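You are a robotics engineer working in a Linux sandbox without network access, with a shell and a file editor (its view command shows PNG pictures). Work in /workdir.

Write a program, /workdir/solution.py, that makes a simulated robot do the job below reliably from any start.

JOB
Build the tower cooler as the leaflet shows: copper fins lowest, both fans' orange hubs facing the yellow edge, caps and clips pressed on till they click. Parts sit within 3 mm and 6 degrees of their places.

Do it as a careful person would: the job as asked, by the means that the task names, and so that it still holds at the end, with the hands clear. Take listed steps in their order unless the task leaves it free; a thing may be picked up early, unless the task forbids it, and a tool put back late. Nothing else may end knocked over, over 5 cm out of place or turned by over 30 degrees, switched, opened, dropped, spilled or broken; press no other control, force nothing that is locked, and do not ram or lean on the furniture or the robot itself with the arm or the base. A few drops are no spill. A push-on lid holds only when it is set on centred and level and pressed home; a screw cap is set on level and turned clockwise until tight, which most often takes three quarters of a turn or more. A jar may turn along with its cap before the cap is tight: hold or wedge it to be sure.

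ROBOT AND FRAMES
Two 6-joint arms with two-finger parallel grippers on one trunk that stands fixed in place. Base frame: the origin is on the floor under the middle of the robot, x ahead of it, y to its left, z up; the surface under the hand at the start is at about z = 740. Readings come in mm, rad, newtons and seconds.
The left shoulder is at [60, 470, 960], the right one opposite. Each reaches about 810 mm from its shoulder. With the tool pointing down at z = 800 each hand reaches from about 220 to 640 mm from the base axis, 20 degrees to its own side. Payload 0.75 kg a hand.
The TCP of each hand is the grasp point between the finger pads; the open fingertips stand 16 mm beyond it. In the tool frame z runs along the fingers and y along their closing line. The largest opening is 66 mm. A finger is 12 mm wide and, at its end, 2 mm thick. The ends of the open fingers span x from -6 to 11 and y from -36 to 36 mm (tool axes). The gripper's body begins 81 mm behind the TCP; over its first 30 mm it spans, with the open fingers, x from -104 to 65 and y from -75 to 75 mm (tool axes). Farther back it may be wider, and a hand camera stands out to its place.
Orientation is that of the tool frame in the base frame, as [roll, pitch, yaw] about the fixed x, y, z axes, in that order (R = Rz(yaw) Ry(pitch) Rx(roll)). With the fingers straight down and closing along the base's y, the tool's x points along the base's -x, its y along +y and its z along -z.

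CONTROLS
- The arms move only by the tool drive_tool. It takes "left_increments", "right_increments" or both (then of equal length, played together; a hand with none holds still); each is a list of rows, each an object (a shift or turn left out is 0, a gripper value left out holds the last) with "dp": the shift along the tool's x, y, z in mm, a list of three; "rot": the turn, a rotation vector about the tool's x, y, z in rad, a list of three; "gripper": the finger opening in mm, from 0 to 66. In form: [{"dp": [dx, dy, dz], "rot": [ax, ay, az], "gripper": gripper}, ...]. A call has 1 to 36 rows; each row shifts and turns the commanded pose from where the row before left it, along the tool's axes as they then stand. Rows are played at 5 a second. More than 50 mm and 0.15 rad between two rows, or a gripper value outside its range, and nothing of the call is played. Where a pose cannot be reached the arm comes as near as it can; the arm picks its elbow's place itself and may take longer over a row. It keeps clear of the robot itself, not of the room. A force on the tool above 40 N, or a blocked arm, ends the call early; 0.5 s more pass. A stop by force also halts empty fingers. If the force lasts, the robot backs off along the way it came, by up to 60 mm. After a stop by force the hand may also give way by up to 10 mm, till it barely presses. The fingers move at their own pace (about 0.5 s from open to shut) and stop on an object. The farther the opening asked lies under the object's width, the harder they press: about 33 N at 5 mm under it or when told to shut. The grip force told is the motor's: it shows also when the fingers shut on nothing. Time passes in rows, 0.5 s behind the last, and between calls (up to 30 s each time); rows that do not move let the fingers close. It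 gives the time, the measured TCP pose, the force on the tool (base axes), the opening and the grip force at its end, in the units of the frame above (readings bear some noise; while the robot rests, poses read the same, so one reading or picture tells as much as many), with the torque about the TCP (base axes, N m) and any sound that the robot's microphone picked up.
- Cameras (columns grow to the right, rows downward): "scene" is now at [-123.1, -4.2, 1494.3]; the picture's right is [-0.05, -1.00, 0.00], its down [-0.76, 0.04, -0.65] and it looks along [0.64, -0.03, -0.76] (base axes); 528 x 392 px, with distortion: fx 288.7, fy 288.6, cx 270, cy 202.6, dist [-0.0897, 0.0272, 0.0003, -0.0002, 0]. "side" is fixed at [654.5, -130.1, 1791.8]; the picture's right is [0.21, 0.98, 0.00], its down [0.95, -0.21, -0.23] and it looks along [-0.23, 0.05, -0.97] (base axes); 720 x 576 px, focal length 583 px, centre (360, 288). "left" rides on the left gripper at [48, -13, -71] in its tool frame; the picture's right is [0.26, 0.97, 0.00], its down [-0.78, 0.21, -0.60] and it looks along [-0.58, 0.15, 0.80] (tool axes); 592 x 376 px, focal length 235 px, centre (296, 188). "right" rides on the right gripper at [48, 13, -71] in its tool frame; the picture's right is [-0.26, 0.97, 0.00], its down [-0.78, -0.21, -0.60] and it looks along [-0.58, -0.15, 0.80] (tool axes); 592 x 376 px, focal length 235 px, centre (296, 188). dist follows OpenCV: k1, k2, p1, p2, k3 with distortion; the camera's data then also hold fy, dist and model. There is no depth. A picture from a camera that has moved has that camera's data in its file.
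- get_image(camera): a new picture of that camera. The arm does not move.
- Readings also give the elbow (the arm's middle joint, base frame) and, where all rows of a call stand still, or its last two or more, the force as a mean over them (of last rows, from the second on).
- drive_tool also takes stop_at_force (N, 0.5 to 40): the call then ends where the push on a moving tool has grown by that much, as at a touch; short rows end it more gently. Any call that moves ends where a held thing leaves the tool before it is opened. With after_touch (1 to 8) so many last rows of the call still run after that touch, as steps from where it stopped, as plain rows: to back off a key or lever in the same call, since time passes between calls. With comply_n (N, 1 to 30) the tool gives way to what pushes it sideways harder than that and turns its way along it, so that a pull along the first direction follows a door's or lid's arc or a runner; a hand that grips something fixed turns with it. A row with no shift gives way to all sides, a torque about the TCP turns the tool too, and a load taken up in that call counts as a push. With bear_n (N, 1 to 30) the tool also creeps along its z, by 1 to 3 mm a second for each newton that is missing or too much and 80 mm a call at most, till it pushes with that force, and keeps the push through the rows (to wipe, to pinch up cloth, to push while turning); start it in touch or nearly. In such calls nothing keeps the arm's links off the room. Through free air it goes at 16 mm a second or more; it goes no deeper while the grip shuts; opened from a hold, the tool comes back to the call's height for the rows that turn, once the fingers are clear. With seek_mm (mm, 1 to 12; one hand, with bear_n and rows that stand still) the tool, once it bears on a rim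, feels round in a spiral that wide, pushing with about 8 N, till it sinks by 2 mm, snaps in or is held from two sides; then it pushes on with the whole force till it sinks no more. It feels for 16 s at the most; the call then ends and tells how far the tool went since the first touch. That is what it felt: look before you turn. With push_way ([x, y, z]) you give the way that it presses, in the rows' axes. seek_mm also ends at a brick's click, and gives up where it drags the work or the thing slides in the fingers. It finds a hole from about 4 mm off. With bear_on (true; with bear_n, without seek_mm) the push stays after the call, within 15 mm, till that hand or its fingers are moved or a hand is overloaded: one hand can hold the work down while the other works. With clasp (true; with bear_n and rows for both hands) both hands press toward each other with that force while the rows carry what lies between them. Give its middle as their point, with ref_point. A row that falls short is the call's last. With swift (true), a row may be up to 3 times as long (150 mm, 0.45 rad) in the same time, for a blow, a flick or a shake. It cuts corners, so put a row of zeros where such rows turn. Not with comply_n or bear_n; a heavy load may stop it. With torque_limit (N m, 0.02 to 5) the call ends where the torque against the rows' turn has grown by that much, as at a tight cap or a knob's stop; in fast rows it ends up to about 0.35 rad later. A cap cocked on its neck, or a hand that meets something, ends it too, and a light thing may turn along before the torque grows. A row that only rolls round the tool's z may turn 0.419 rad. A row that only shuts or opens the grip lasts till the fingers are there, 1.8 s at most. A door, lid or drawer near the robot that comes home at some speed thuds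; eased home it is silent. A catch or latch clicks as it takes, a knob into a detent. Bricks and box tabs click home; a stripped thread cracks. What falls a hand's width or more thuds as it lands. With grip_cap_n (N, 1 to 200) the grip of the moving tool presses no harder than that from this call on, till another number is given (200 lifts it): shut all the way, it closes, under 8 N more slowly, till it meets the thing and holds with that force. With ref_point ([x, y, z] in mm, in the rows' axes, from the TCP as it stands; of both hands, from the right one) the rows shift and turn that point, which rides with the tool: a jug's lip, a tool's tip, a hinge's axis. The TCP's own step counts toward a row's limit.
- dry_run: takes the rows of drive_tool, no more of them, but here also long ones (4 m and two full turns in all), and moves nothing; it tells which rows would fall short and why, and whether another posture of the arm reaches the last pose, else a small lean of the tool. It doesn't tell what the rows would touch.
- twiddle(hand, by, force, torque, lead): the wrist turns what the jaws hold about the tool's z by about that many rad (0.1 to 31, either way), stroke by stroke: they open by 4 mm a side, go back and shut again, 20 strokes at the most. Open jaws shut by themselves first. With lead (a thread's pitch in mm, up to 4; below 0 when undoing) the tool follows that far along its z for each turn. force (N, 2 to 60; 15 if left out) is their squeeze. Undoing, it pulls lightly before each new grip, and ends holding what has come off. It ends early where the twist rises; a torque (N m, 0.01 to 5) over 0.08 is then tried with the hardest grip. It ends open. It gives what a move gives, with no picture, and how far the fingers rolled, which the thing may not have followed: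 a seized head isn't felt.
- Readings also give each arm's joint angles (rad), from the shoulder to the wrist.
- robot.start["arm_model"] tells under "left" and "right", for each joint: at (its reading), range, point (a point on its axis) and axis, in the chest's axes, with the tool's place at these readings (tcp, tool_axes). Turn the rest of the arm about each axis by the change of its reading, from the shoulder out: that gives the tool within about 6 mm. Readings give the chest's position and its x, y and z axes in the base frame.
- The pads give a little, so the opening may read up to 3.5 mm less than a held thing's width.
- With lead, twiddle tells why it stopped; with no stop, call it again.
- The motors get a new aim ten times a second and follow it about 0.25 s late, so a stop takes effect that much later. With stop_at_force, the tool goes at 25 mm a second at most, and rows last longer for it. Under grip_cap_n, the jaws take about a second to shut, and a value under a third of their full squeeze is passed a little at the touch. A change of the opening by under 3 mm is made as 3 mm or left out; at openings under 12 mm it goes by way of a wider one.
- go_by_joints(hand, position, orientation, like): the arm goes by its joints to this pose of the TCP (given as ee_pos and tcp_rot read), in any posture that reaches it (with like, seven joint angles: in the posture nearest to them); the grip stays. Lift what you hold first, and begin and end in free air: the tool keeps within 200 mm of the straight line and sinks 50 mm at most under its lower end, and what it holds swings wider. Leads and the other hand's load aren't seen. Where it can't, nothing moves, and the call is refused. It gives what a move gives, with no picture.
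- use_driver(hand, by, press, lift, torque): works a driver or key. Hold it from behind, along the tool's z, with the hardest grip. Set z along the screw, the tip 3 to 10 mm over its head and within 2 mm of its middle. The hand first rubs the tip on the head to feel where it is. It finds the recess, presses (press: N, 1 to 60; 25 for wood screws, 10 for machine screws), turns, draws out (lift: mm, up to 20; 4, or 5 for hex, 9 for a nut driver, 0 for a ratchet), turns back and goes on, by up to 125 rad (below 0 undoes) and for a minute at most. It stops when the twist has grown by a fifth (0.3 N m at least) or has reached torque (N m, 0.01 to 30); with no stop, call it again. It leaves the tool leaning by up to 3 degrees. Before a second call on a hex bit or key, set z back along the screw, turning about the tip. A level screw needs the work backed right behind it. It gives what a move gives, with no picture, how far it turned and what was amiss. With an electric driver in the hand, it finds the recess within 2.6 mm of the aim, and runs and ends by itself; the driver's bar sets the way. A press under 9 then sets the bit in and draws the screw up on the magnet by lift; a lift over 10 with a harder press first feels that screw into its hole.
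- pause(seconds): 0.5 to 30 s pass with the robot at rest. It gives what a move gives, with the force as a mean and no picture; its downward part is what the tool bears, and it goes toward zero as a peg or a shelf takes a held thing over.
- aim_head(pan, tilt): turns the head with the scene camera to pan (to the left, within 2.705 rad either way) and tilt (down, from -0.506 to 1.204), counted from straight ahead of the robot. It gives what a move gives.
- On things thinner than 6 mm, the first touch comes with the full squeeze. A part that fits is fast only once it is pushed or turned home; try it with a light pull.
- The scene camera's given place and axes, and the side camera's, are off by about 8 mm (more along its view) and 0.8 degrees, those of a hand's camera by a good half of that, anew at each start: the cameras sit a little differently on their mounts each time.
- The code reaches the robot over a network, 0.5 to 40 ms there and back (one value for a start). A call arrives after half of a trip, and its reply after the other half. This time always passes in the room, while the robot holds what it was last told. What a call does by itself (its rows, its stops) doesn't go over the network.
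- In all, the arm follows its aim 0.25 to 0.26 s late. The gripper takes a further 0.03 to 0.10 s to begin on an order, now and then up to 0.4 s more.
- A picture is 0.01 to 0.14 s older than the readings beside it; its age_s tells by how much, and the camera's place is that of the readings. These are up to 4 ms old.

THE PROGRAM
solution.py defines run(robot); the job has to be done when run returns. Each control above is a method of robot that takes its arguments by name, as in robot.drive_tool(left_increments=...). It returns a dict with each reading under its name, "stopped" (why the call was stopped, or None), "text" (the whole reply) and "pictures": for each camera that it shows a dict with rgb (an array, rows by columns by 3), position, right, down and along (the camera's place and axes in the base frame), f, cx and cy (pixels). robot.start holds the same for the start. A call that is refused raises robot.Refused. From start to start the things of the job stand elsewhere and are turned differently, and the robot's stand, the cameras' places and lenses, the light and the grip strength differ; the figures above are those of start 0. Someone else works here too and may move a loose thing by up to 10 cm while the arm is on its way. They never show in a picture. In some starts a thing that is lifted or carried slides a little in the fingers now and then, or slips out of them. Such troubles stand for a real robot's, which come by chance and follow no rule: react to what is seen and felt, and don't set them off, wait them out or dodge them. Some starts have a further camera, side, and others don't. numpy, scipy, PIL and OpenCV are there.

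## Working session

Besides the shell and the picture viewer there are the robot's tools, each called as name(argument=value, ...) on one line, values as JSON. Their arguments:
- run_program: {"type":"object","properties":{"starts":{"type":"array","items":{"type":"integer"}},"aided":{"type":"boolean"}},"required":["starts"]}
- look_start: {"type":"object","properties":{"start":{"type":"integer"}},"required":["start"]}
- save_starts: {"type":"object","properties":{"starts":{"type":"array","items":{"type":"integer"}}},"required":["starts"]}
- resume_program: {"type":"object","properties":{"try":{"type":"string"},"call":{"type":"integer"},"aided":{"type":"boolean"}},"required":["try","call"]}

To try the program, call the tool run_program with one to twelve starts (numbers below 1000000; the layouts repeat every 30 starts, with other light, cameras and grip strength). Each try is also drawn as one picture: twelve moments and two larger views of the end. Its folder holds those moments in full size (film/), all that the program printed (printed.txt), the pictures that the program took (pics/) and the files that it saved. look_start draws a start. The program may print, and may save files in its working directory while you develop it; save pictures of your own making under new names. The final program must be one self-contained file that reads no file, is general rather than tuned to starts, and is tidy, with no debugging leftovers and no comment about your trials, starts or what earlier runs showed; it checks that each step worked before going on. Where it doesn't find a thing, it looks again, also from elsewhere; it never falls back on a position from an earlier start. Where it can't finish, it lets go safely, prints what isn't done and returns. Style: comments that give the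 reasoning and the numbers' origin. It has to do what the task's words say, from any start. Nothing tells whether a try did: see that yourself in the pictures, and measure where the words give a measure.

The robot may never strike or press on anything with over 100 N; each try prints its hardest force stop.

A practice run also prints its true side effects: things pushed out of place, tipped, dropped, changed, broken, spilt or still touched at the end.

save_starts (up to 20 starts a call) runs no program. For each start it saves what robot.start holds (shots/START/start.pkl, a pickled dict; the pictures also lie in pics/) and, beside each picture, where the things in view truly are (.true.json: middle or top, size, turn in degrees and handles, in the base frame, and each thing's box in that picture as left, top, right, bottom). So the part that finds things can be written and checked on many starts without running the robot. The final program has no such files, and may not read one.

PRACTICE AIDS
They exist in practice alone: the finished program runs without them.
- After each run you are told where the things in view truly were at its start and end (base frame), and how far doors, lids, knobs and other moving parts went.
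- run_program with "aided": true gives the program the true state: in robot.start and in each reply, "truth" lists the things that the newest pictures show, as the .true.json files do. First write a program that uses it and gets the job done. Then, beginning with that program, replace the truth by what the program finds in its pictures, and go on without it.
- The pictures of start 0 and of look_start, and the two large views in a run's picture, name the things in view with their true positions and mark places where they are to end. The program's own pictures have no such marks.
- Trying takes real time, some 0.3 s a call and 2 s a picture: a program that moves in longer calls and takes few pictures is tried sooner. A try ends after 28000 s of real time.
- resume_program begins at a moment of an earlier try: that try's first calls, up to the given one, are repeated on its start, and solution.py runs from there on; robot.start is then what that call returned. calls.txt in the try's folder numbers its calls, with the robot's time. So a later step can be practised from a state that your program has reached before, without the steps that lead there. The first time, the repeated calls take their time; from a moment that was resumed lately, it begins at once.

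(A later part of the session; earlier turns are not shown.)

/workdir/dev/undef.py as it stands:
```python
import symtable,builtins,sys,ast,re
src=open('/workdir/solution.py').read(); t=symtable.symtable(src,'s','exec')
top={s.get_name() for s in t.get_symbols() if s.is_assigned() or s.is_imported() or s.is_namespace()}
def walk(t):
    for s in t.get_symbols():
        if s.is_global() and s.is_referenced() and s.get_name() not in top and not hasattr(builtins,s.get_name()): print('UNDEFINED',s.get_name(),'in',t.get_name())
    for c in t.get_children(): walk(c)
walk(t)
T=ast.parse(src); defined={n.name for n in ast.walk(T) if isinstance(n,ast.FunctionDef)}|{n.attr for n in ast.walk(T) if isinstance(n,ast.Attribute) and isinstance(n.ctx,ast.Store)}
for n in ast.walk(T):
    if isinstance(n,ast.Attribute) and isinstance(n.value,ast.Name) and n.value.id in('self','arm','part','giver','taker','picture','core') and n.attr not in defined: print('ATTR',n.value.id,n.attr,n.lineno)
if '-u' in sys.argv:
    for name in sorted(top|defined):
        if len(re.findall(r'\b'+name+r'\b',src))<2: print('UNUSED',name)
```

```bash
cd /workdir && ls && cat mk.sh && wc -l src/*.py && grep -n "print(" src/*.py | cut -c1-200
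```

```text
__pycache__
dev
exp
mk.sh
pics
runs
shots
solution.py
src
src_v1
src_v2
src_v3
src_v4
src_v5
src_v6
src_v7
start0
v
#!/bin/bash
# mk.sh exp/eN.py  -> experiment build ; no arg -> production build
cd /workdir; if [ -n "$1" ]; then cat src/[a-z]_*.py exp/logger.py $1 > solution.py; else cat src/[a-z]_*.py > solution.py; fi; python -m py_compile solution.py
python dev/undef.py
    88 src/a_geom.py
    93 src/b_shape.py
   149 src/c_parts.py
   201 src/d_picture.py
   265 src/e_arm.py
   247 src/f_sight.py
   180 src/g_world.py
   267 src/h_bench.py
   346 src/i_plan.py
   339 src/j_skills.py
   148 src/k_site.py
   253 src/l_fitting.py
   111 src/m_job.py
    11 src/z_run.py
  2698 total
src/d_picture.py:198:        print("   mount", round(fit.share, 2), offset(np.eye(4), pose) * (1, 1, 1, 57, 57, 57))
src/f_sight.py:231:    print("   heights", [round(fit.share, 2) for fit in fits], round(place[2] - TABLE - 6))
src/h_bench.py:19:def footprint(kind, pose, margin=0.0):
src/h_bench.py:38:                taken |= footprint(part.kind, part.pose, 20 if kind == "fan" and part.kind in PACKS else 0)
src/h_bench.py:74:        under = footprint(part.kind, part.pose, 12 if part.kind == "fan" else 8)
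src/h_bench.py:75:        around = footprint(part.kind, part.pose, 20) & ~under
src/h_bench.py:77:            around &= ~footprint(other.kind, other.pose, 8)
src/h_bench.py:149:            print("   survey", part.kind, part.pose[:3, 3], round(lean(part.pose) / DEG), round(part.evidence, 2), round(part.hub, 2))
src/h_bench.py:151:            if part.kind == "cap" and any(p.kind == "cover" and footprint(p.kind, p.pose)[cells(middle(part))] for p in parts):
src/h_bench.py:224:            print("   examine", part.kind, middle(stay), round(lean(stay.pose) / DEG), [[(round(s.share, 2), s in stay.sightings) for s in v] for v in views], round(stay.hub, 2))
src/h_bench.py:263:        print("   measure", part.kind, round(fit.share, 2), round(fit.seen), offset(part.pose, fit.pose) * (1, 1, 1, 57, 57, 57),
src/i_plan.py:309:            bare |= footprint(part.kind, part.pose, 12 if part.kind in ("fan", "core") else 8)
src/i_plan.py:312:                bare &= ~footprint(part.kind, part.pose, 12 if part.kind in ("fan", "core") else 0)
src/j_skills.py:18:        print("   load", kind, round(fit.share, 2), round(fit.seen), offset(arm.grasp, inv(tool) @ fit.pose) * (1, 1, 1, 57, 57, 57))
src/j_skills.py:28:                print("   LOAD", kind, round(fit.share, 2), round(fit.seen), offset(arm.grasp, inv(tool) @ fit.pose) * (1, 1, 1, 57, 57, 57))
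src/j_skills.py:59:        print("   pick", part.kind, arm.side, "pitch %.0f skew %.0f" % (grip.pitch / DEG, grip.skew / DEG), "miss", miss[:3], "width", arm.opening, grip.hold.width, arm.reply[arm.si
src/j_skills.py:101:        print("   put miss", miss)
src/j_skills.py:103:            self.mat &= ~footprint(part.kind, goal, 12)
src/j_skills.py:119:            self.set_aside(hindrances[0], reserved | footprint(way.part.kind, way.part.pose, 30), depth + 1)
src/j_skills.py:159:        print("   push along", way.part.kind, offset(way.part.pose, way.goal) * (1, 1, 1, 57, 57, 57))
src/j_skills.py:193:        print("   roll up", arm.side, edge[:3, 3], heading(edge) / DEG, hands[0][:3, 2], round(way.cost))
src/j_skills.py:205:            print("   rolled", arm.opening, arm.reply[arm.side + "_force"], arm.reply[arm.side + "_grasp_force"])
src/j_skills.py:208:                print("   rolled", arm.opening, arm.reply[arm.side + "_force"], arm.reply[arm.side + "_grasp_force"], (arm.pose - edge @ stage[-1])[:3, 3])
src/j_skills.py:212:            print("   tipped", (arm.pose - edge @ hands[-1])[:3, 3])
src/j_skills.py:312:        print("   meeting", giver.side, pose[:3, 3], heading(pose) / DEG, lean(pose) / DEG)
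src/j_skills.py:322:            print("   sees", round(fit.share, 2), round(fit.seen), offset(pose, fit.pose) * (1, 1, 1, 57, 57, 57))
src/j_skills.py:331:        print("   took", miss * (1, 1, 1, 57, 57, 57), taker.opening)
src/k_site.py:40:        marks = sum(footprint(p.kind, p.pose, 24 if p.kind == "fan" else 16) * (1 << k) for k, p in enumerate(movable)) + np.zeros(GRID, int)
src/k_site.py:75:        print("route %.0f -> %.0f" % (node(*key(start))[2], best[0]), [(a.side[0], p[:2].round()) for a, p in best[1]])
src/k_site.py:83:                swept = swept | footprint("core", shift(*place - places[0]) @ self.core.pose, 12)
src/k_site.py:90:        self.mat |= footprint("core", core.pose, 12)
src/k_site.py:109:        print("   hauled", round(distance), slid.round(), "lift %.0f" % lift, "width", arm.opening)
src/k_site.py:127:            blockers = [p for p in self.loose if p.kind not in PACKS and (footprint(p.kind, p.pose) & swept).any()]
src/k_site.py:140:                print("no grip on the core")
src/l_fitting.py:32:                print("   vantage %.2f" % np.sqrt(doubt), offset(T, pose)[:3])
src/l_fitting.py:60:        print("   hover h", height, "miss", miss - entry * UP)
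src/l_fitting.py:65:        print("   sinks to %.1f: %.1f" % (height, self.height_over(arm, T)), (offset(T, arm.pose) * (1, 1, 0, 57, 57, 57))[[0, 1, 3, 4, 5]], arm.clicked)
src/l_fitting.py:92:            print("   stir %.1f -> %.1f" % (before, self.height_over(arm, T)), (arm.pose - T)[:2, 3], arm.reply[arm.side + "_force"], arm.clicked)
src/l_fitting.py:105:        print("   hop %.1f" % now, (inv(self.core.pose) @ arm.pose @ arm.grasp)[:2, 3], arm.reply[arm.side + "_force"])
src/l_fitting.py:140:            print("   push", force, (arm.pose - T)[:3, 3], arm.reply[arm.side + "_force"], arm.opening, arm.clicked)
src/l_fitting.py:183:        print("   tug", rise, arm.opening, arm.reply[arm.side + "_force"])
src/l_fitting.py:224:            print("   over_seat", kind, round(fit.share, 2), round(fit.seen), fits.index(fit), offset(home, fit.pose) * (1, 1, 1, 57, 57, 57))
src/l_fitting.py:234:            print("   near", offset(home, part.pose) * (1, 1, 1, 57, 57, 57))
src/m_job.py:59:        unsure = sum((footprint(part.kind, part.pose, 100) for part in self.lost), NOWHERE)
src/m_job.py:104:                print("Once more, as %s." % trouble)
src/z_run.py:9:            print("Stopped, as %s." % failure)
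src/z_run.py:11:    print("Not put on: %s." % ", ".join(left) if left else "The cooler is built.")
```

```bash
cd /workdir && cat exp/full.py | head -120
```

```text
def run(robot):
    r = Logged(robot); job(r, Builder(r))
```

```bash
cd /workdir && cp -r src src_v8 && cat src/l_fitting.py | cut -c1-220
```

```text
# ======================================================================================
# Fitting a part to the tower.  The rods' pointed tips catch a hole from 1.5 mm off, and the
# pockets' sloping rims a fan from 2 mm off.  The arm gives by about 1 mm for each newton,
# so aiming some millimetres past a rim is a gentle way to feel whether the load got by it.
# ======================================================================================
NUDGES = [(0, 0)] * 3 + [(1.3, 0), (-1.3, 0), (0, 1.3), (0, -1.3)]      # fresh looks first, then a little aside


class Fitter(Hauler):
    def vantages(self, arm, T, point):
        """Up to three different poses near T, the best first, from which the camera fixes this point of the
        tower as it looks past the load.  The load should not be held out toward the bench's edge for that."""
        picture, options = copy.copy(arm.picture), [(np.inf, T)]
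        lever, safe = np.c_[np.eye(3), np.cross(np.eye(3), point)][:2], max((T @ arm.grasp)[0, 3] - self.brink, 0)
        for aside in lattice((-50, -25, 0, 25, 60, 100), range(-125, 126, 25), (0, 30)):
            pose = shift(*aside[0] * unit(T[:3, 0] * (1, 1, 0)) + aside[1] * T[:3, 1] + aside[2] * UP) @ T
            if not arm.reaches(pose, 3):
                continue
            picture.camera = pose @ arm.mount
            e = picture.edges_of(self.tower, self.core.pose, [(SHAPES[arm.load.kind], pose @ arm.grasp)])
            if len(e) > 40:
                J = picture.linearise(e, self.core.pose)[2]
                variance = inv(J.T @ (J * e[:, 13:]) / 9 + np.diag(np.array([10, 10, 1.5, 0.004, 0.004, 0.1]) ** -2.0))
                doubt = np.trace(lever @ variance @ lever.T) + (0.004 * norm(aside)) ** 2
                options.append((doubt + 0.04 * max((T - pose)[0, 3] - safe, 0), pose))
        chosen = []
        for doubt, pose in sorted(options, key=lambda option: option[0]):
            if len(chosen) < 3 and all(norm((pose - other)[:2, 3]) > 45 for other in chosen):
                chosen.append(pose)
                print("   vantage %.2f" % np.sqrt(doubt), offset(T, pose)[:3])
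        return chosen

    def seated(self, arm, seat):
        """The hand's pose with its load on this seat."""
        return self.core.pose @ seat @ inv(arm.grasp)

    def height_over(self, arm, T):
        return (arm.pose @ arm.grasp - T @ arm.grasp)[2, 3]

    def take_aim(self, arm, seat, entry, attempt):
        """Look at the load and the tower from over the place where they first meet, `entry` above the seat.
        The same view would give the same error again, so the next attempt takes another."""
        poses = self.vantages(arm, shift(z=entry + 18) @ self.seated(arm, seat), seat[:3, 3] + entry * UP)
        self.other(arm).park()
        arm.travel(poses[attempt % len(poses)])
        picture = self.regard_load(arm)
        if not self.measure(picture, self.core, 10, (-4, 0, 4), [(SHAPES[arm.load.kind], arm.pose @ arm.grasp)], least=0.45):
            raise self.lose(self.core)

    def hover(self, arm, T, entry):
        """Come down to just over `entry`.  Ever smaller steps keep the joints' friction on one side,
        so that each step can correct the last."""
        for height in (16, 11, 8, 6, 4.5, 3, 2):
            arm.move(shift(z=entry + height) @ T, pace=15)
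            miss = (arm.pose @ arm.grasp - T @ arm.grasp)[:3, 3]
            if height <= 6 and norm(miss[:2]) < 0.5:
                break
        print("   hover h", height, "miss", miss - entry * UP)

    def sinks(self, arm, T, height, slack):
        """Lower the load to this height over pose T; whether it gets within `slack` of it."""
        arm.move(shift(z=height) @ T, pace=5 if self.height_over(arm, T) - height < 25 else 10, free=False)
        print("   sinks to %.1f: %.1f" % (height, self.height_over(arm, T)), (offset(T, arm.pose) * (1, 1, 0, 57, 57, 57))[[0, 1, 3, 4, 5]], arm.clicked)
        return self.height_over(arm, T) < height + slack

    def thread(self, arm, seat):
        """Slide a plate down the six rods."""
        entry = ROD_TOP - seat[2, 3]
        for attempt, nudge in enumerate(NUDGES):
            self.take_aim(arm, seat, entry, attempt)
            T = self.seated(arm, seat @ shift(*nudge))
            self.hover(arm, T, entry)
            if self.sinks(arm, T, entry - 9, 4.5) and (self.sinks(arm, T, -3, 6.5) or self.sinks(arm, T, -10, 13.5)):
                return
            arm.move(shift(z=entry + 18) @ T, pace=10)
        raise Trouble("the %s does not go onto the rods" % arm.load.kind)

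    def stir(self, arm, T, force, radius):
        """Bear down from the present height over pose T and circle, which lets a load slide off a slope or a ledge."""
        T, k = shift(z=(arm.pose - T)[2, 3]) @ T, np.arange(13)
        places = radius * np.minimum(1, (12 - k) / 4)[:, None] * np.c_[np.cos(k * np.pi / 4), np.sin(k * np.pi / 4)]
        arm.follow([arm.joints_for(shift(*place) @ T) for place in places], free=False, press=force)

    def works_down(self, arm, T, force, radius, height):
        """Stir for as long as the load keeps sinking; whether it gets down to this height over pose T."""
        stalls = 0
        while stalls < 2:
            before = self.height_over(arm, T)
            self.stir(arm, T, force, radius + stalls)
            print("   stir %.1f -> %.1f" % (before, self.height_over(arm, T)), (arm.pose - T)[:2, 3], arm.reply[arm.side + "_force"], arm.clicked)
            if self.height_over(arm, T) < height:
                return True
            stalls += before - self.height_over(arm, T) < 1
        return False

    def creep(self, arm, T, height):
        """Lower the load toward this height over pose T, in steps so small that a contact does not
        push the hand aside; how far above it the load stays."""
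        before, now = np.inf, self.height_over(arm, T)
        while now > height + 1 and before - now > 0.8:
            arm.move(shift(z=max(now - 4, height - 1)) @ T, pace=5, free=False)
            before, now = now, self.height_over(arm, T)
        print("   hop %.1f" % now, (inv(self.core.pose) @ arm.pose @ arm.grasp)[:2, 3], arm.reply[arm.side + "_force"])
        return now - height

    def slot(self, arm, seat):
        """Lower a fan into its pocket.  It keeps clear of the packs, whose edges would catch it, steps
        inward to miss the pocket's rim, and then outward to miss the deck's edge."""
        def place(outward):
            return self.seated(arm, shift(along, (outward + aside) * np.sign(seat[1, 3])) @ seat)

        entry, rim = STACK_TOP - seat[2, 3], POCKET_DEPTH
        for attempt, tries in enumerate(([(0, 0), (0, 1.2), (1.5, 0), (-1.5, 0)], [(0, 0), (0, -1.2), (3, 0), (-3, 0)])):
            along = aside = 0
            self.take_aim(arm, seat, entry, attempt)
            self.hover(arm, place(3.5), entry)
            for along, aside in tries if self.sinks(arm, place(3.5), entry - 10, 5) else ():
                self.hover(arm, place(2.5), rim)
                arm.move(shift(z=rim - 0.5) @ place(0.5), pace=5, free=False)
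                if self.creep(arm, place(0.3), rim - 4) < 1.8:
                    arm.move(shift(z=rim - 4) @ place(1.8), free=False)
                    if self.creep(arm, place(1.8), 0) < 3 or self.works_down(arm, place(1.8), 4, 1.5, 3):
                        # A fan that rests on a corner swings in the fingers and only seems to sink.
                        self.regard_load(arm)
                        if lean(arm.pose @ arm.grasp) < 4 * DEG:
                            return
            arm.move(shift(z=entry + 18) @ place(3.5), pace=12)
        raise Trouble("the fan does not go into its pocket")

    def push(self, arm, T, forces):
        """Push straight down over pose T with each force in turn, until there is a click."""
        for force in forces:
            if arm.clicked or abs(arm.reply[arm.side + "_force"][2]) > 33:      # the robot stops itself at 40 N
                break
            q = arm.joints_for(shift(z=(arm.pose - T)[2, 3]) @ T)
            lead = arm.strain(q, -force * UP)
            arm.drive([q - sag(q) + lead + np.clip(lead / 0.01, -1, 1) * PLAY] * 2)
            print("   push", force, (arm.pose - T)[:3, 3], arm.reply[arm.side + "_force"], arm.opening, arm.clicked)
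        arm.relax()

    def snap_on(self, arm, seat):
        """Put a cap or a clip on its rod, and push as hard as the pads' friction allows."""
        entry = ROD_TOP - seat[2, 3]
        first = entry + 5 * (arm.load.kind == "clip")       # its legs meet the fans before that
        arm.clicked = False
        for attempt, nudge in enumerate(NUDGES):
            self.take_aim(arm, seat, first, attempt)
            T = self.seated(arm, seat) @ shift(*nudge)
            self.hover(arm, T, first)
            self.sinks(arm, T, entry - 3, 0)
            # A cap that is pushed while it sits on the rod's point cocks; a clip is kept square by its legs.
            if self.works_down(arm, T, 3, 1.5, 3.5) or self.height_over(arm, T) < 5 or arm.clicked or arm.load.kind == "clip":
                self.push(arm, T, (6, 9, 12, 14))
                if arm.clicked or self.height_over(arm, T) < 4:
                    return
            arm.move(shift(z=first + 18) @ T, pace=10)
        raise Trouble("the %s does not go onto its rod" % arm.load.kind)

    def press_home(self, arm, kind, seat):
        """Press on the top with the shut fingertips.  Their lower corner goes on the middle, or the part would cock."""
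        pose, T = self.core.pose @ seat, self.seated(arm, seat)
        corner = min(carry(T, [TIP + (x, 0, 0.057 * x) for x in (-4.5, 4.5)]), key=lambda point: point[2])
        T = shift(*np.r_[pose[:2, 3], corners_of(kind, pose)[:, 2].max()] - corner) @ T
        self.other(arm).park()
        arm.travel(shift(z=22) @ T, grip=0)
        self.hover(arm, T, 3)
        arm.move(T, pace=4, free=False)
        self.push(arm, T, (6, 10, 14, 18, 22, 26, 30))
        arm.move(shift(z=22) @ T)

    def tug(self, arm, seat):
        """Grip the part on its rod and pull lightly; whether it is fast.  If not, push it on afresh."""
        T = self.core.pose @ seat @ inv(arm.held)
        arm.move(shift(z=25) @ T, grip=arm.hold.width + 9)
        self.hover(arm, T, 0)
        arm.move(shift(z=0.5) @ T, free=False)
        arm.set_grip(0)
        T = arm.pose
        arm.move(shift(z=5.5) @ T, pace=3, free=False)
        rise = (arm.pose - T)[2, 3]
        print("   tug", rise, arm.opening, arm.reply[arm.side + "_force"])
        if rise > 2.5:
            self.works_down(arm, T, 3, 1, 2)
        self.push(arm, T, (6, 9, 12, 14))
        arm.set_grip(arm.hold.width + 9)
        arm.move(shift(z=25) @ T)
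        return rise < 2

    def snaps_home(self, arm, kind, seat):
        """Press on a cap or a clip until it has clicked or proves fast; whether it does."""
        for _ in range(3):
            with contextlib.suppress(Trouble):      # the robot's own stop on force only ends one press
                if not arm.clicked:
                    self.press_home(arm, kind, seat)
                if arm.clicked or self.tug(arm, seat):
                    return True
        return arm.clicked

    def views_of_seat(self, arm, kind, seat):
        """Pictures of a seat: from where the hand has let go, and then from the sides.  Only its face shows how a fan stands."""
        pose = self.core.pose @ seat
        arm.travel(arm.drawn_in(shift(z=ROD_TOP - seat[2, 3] + 20) @ self.seated(arm, seat)), floor=TABLE + ROD_TOP + 18)
        if kind != "fan":
            yield self.look(arm)
        inward = heading(self.core.pose, 1) + np.pi * (seat[1, 3] > 0)
        for aside in (0, 0.7, -0.7):
            looker = min(self.arms, key=lambda arm: abs(wrap(inward + aside - np.arctan2(*(pose[:2, 3] - arm.shoulder[:2])[::-1]))))
            yield self.view(looker, corners_of(kind, pose).mean(0), 190, inward + aside)

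    def over_seat(self, arm, kind, seat):
        """Look for a part on its seat, above it, or (a fan) with one end on the pocket's wall; a sighting, or None."""
        places = [shift(z=rise) for rise in np.arange(0, POCKET_DEPTH + 4 if kind == "fan" else ROD_TOP - seat[2, 3] + 4, 5)]
        if kind == "fan":
            places += [shift(end * x, 0, 7) @ turn(y=-end * swing * DEG) for end in (-1, 1) for x, swing in ((3, 6), (5, 11), (12, 11), (22, 13))]
        elif kind in PLATES:    # if it is missing, the layer below looks just like it
            places.append(shift(z=-LAYER))
        for picture in filter(None, self.views_of_seat(arm, kind, seat)):
            self.measure(picture, self.core, 8, (0,), [(SHAPES[kind], self.core.pose @ seat)])
            home, screens = self.core.pose @ seat, [(self.tower, self.core.pose)]
            fits = [picture.fit(SHAPES[kind], home @ place, (2, 1.5, 2.5, 0.03, 0.03, 0.02), screens=screens) for place in places]
            fit = max(fits, key=lambda fit: fit.share + 0.1 * (fit is fits[0]))
            print("   over_seat", kind, round(fit.share, 2), round(fit.seen), fits.index(fit), offset(home, fit.pose) * (1, 1, 1, 57, 57, 57))
            if fit.share > 0.55 and (fit.pose - home)[2, 3] > -LAYER / 4:
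                return Sighting(picture, kind, fit, screens)
        return None

    def is_on(self, arm, part, seat, felt):
        """Whether a part that has left the hand is on its seat; if not, it is loose again.  What was
        felt to go on is doubted only if it is seen elsewhere."""
        def near():
            home = self.core.pose @ seat
            print("   near", offset(home, part.pose) * (1, 1, 1, 57, 57, 57))
            return (norm(middle(part) - centre_of(part.kind, home)) < (4.5 if part.kind == "fan" or not felt else 7)
                    and (part.kind != "fan" or norm(offset(home, part.pose)[3:]) < 5 * DEG))

        sighting = self.over_seat(arm, part.kind, seat)
        if sighting is None:
            felt &= part.kind not in PLATES     # these always show well
            if self.find_again(part, everywhere=not felt):
                return False
            if not felt:
                raise Failure("a %s has been dropped and cannot be found" % part.kind)
            return True
        part.lay(sighting.pose, False)
        if near() and sighting.hub > -0.3:
            return True
        # One picture tells a distance poorly.
        if part.kind != "cap" and (near() if self.examine(part, [sighting]) else felt):
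            return True
        self.loose.append(part)
        return False
```

```bash
cd /workdir && cat src/m_job.py src/z_run.py | cut -c1-220; ./mk.sh exp/full.py
```

```text
# ======================================================================================
# The job.  These are the leaflet's steps, each with its seat on the core.
# ======================================================================================
STEPS = ([("cradle", shift(z=BLOCK_TOP))]
         + [(kind, shift(z=BLOCK_TOP + CRADLE_DECK + LAYER * k)) for k, kind in enumerate(["copper"] * 2 + ["aluminium"] * 4 + ["cover"])]
         + [("cap", shift(x, y, SOCKET_SEAT)) for x, y in PIPES]
         + [("fan", shift(0, y, BLOCK_TOP + POCKET_FLOOR)) for y in (-POCKET_Y, POCKET_Y)]
         + [("clip", shift(x, y, SOCKET_SEAT)) for x, y in POSTS])


class Builder(Fitter):
    def fit_part(self, kind, seat):
        """Fetch a part, put it on, and check it.  Only then does it count as part of the tower."""
        turns = {"fan": (0,), "cap": range(0, 360, 15)}.get(kind, (0, 180))     # those that make no difference
        arm, goal = self.fetch(kind, [(0, self.core.pose @ seat @ turn(z=a * DEG)) for a in turns], ROD_TOP - seat[2, 3] + 22)
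        part, seat, felt = arm.load, inv(self.core.pose) @ goal, True
        try:
            {"cap": self.snap_on, "clip": self.snap_on, "fan": self.slot}.get(kind, self.thread)(arm, seat)
        except Trouble:
            if arm.holds_on() or norm((arm.pose @ arm.grasp - self.core.pose @ seat)[:2, 3]) > 40:
                raise
            felt = False        # it slipped out over the tower, and may have fallen into place
        part.pose = self.core.pose @ seat
        self.lost.append(part)
        self.let_go(arm, 8)
        on = (kind in ("cap", "clip") and arm.clicked) or self.is_on(arm, part, seat, felt)
        self.lost.remove(part)
        if on and kind in ("cap", "clip") and not self.snaps_home(arm, kind, seat):
            self.loose.append(part)     # it is taken off and looked at afresh
            self.set_aside(part, NOWHERE)
            self.lose(part)
            raise Trouble("the %s does not click" % kind)
        if on:
            self.add_to_tower(kind, seat)

    def withdraw(self):
        """After trouble: note what has slipped away, and draw empty hands back."""
        for arm in self.arms:
            part, arm.load = arm.load, None
            if part is not None:
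                arm.set_grip(0)
                if arm.holds_on():
                    arm.load = part
                    continue
                part.pose = arm.pose @ arm.grasp
                self.lost.append(part)
            elif arm.grip == 0 and arm.opening > 1:
                arm.set_grip(min(WIDEST, arm.opening + 10))
            if norm((arm.pose - self.other(arm).pose)[:3, 3]) < 150:
                arm.move(arm.drawn_in(arm.pose @ shift(z=-60)), pace=15)
            elif arm.lowest(arm.pose) < CRUISE - 10:
                arm.move(arm.raised(arm.pose), pace=15)

    def unload(self):
        """Set down what is still in hand, as nearly upright as the grip allows, and if possible not
        where a lost part may have got to."""
        unsure = sum((footprint(part.kind, part.pose, 100) for part in self.lost), NOWHERE)
        for arm in self.arms:
            for reserved in (unsure, NOWHERE):
                for tilt in (0, 10, 90, 100, 180):
                    if arm.load is not None:
                        spots = self.handy_spots(arm.load, on_mat(arm.load.kind, tilt), reserved, arm)
                        _, goal = self.best_goal(arm, arm.grasp, arm.hold.width, spots, 25)
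                        if goal is not None:
                            self.put(arm, goal)
            if arm.load is not None:
                raise Failure("there is no room to set the %s down" % arm.load.kind)

    def recover(self, kind):
        """Get back to a state in which the hands are empty, and the parts' places are known and fit for a grip.
        Trouble with a part that can wait is left for later: it may be easier once others are gone."""
        self.withdraw()
        self.unload()
        for _ in range(15):
            for part in sorted(self.lost, key=lambda part: part is not self.core):
                if self.find_again(part, everywhere=part.kind in ("core", kind)):
                    self.lost.remove(part)
                    self.sited &= part is not self.core
                elif part is self.core:
                    raise Failure("the core cannot be found")
            if not any(self.set_right(part) for part in self.loose if part.awkward):
                return
        raise Failure("a part has fallen and cannot be set right")

    def build(self):
        self.survey()
        for number, (kind, seat) in enumerate(STEPS):
            self.do_step(number, kind, seat)

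    def do_step(self, number, kind, seat):
        for attempt in range(20):
            try:
                if attempt or self.lost:
                    self.recover(kind)
                if not self.sited:
                    self.site_core()
                if len(self.built) == number:
                    self.fit_part(kind, seat)
                if len(self.built) > number:
                    return
            except Trouble as trouble:
                print("Once more, as %s." % trouble)
        raise Failure("the %s could not be put on" % kind)

    def stand_back(self):
        self.withdraw()
        self.unload()
        for arm in self.arms:
            arm.park()


def run(robot):
    builder = Builder(robot)
    for action in (builder.build, builder.stand_back):
        try:
            action()
        except (Failure, Trouble, robot.Refused) as failure:
            print("Stopped, as %s." % failure)
    left = [kind for kind, _ in STEPS[len(builder.built):]]
    print("Not put on: %s." % ", ".join(left) if left else "The cooler is built.")
```

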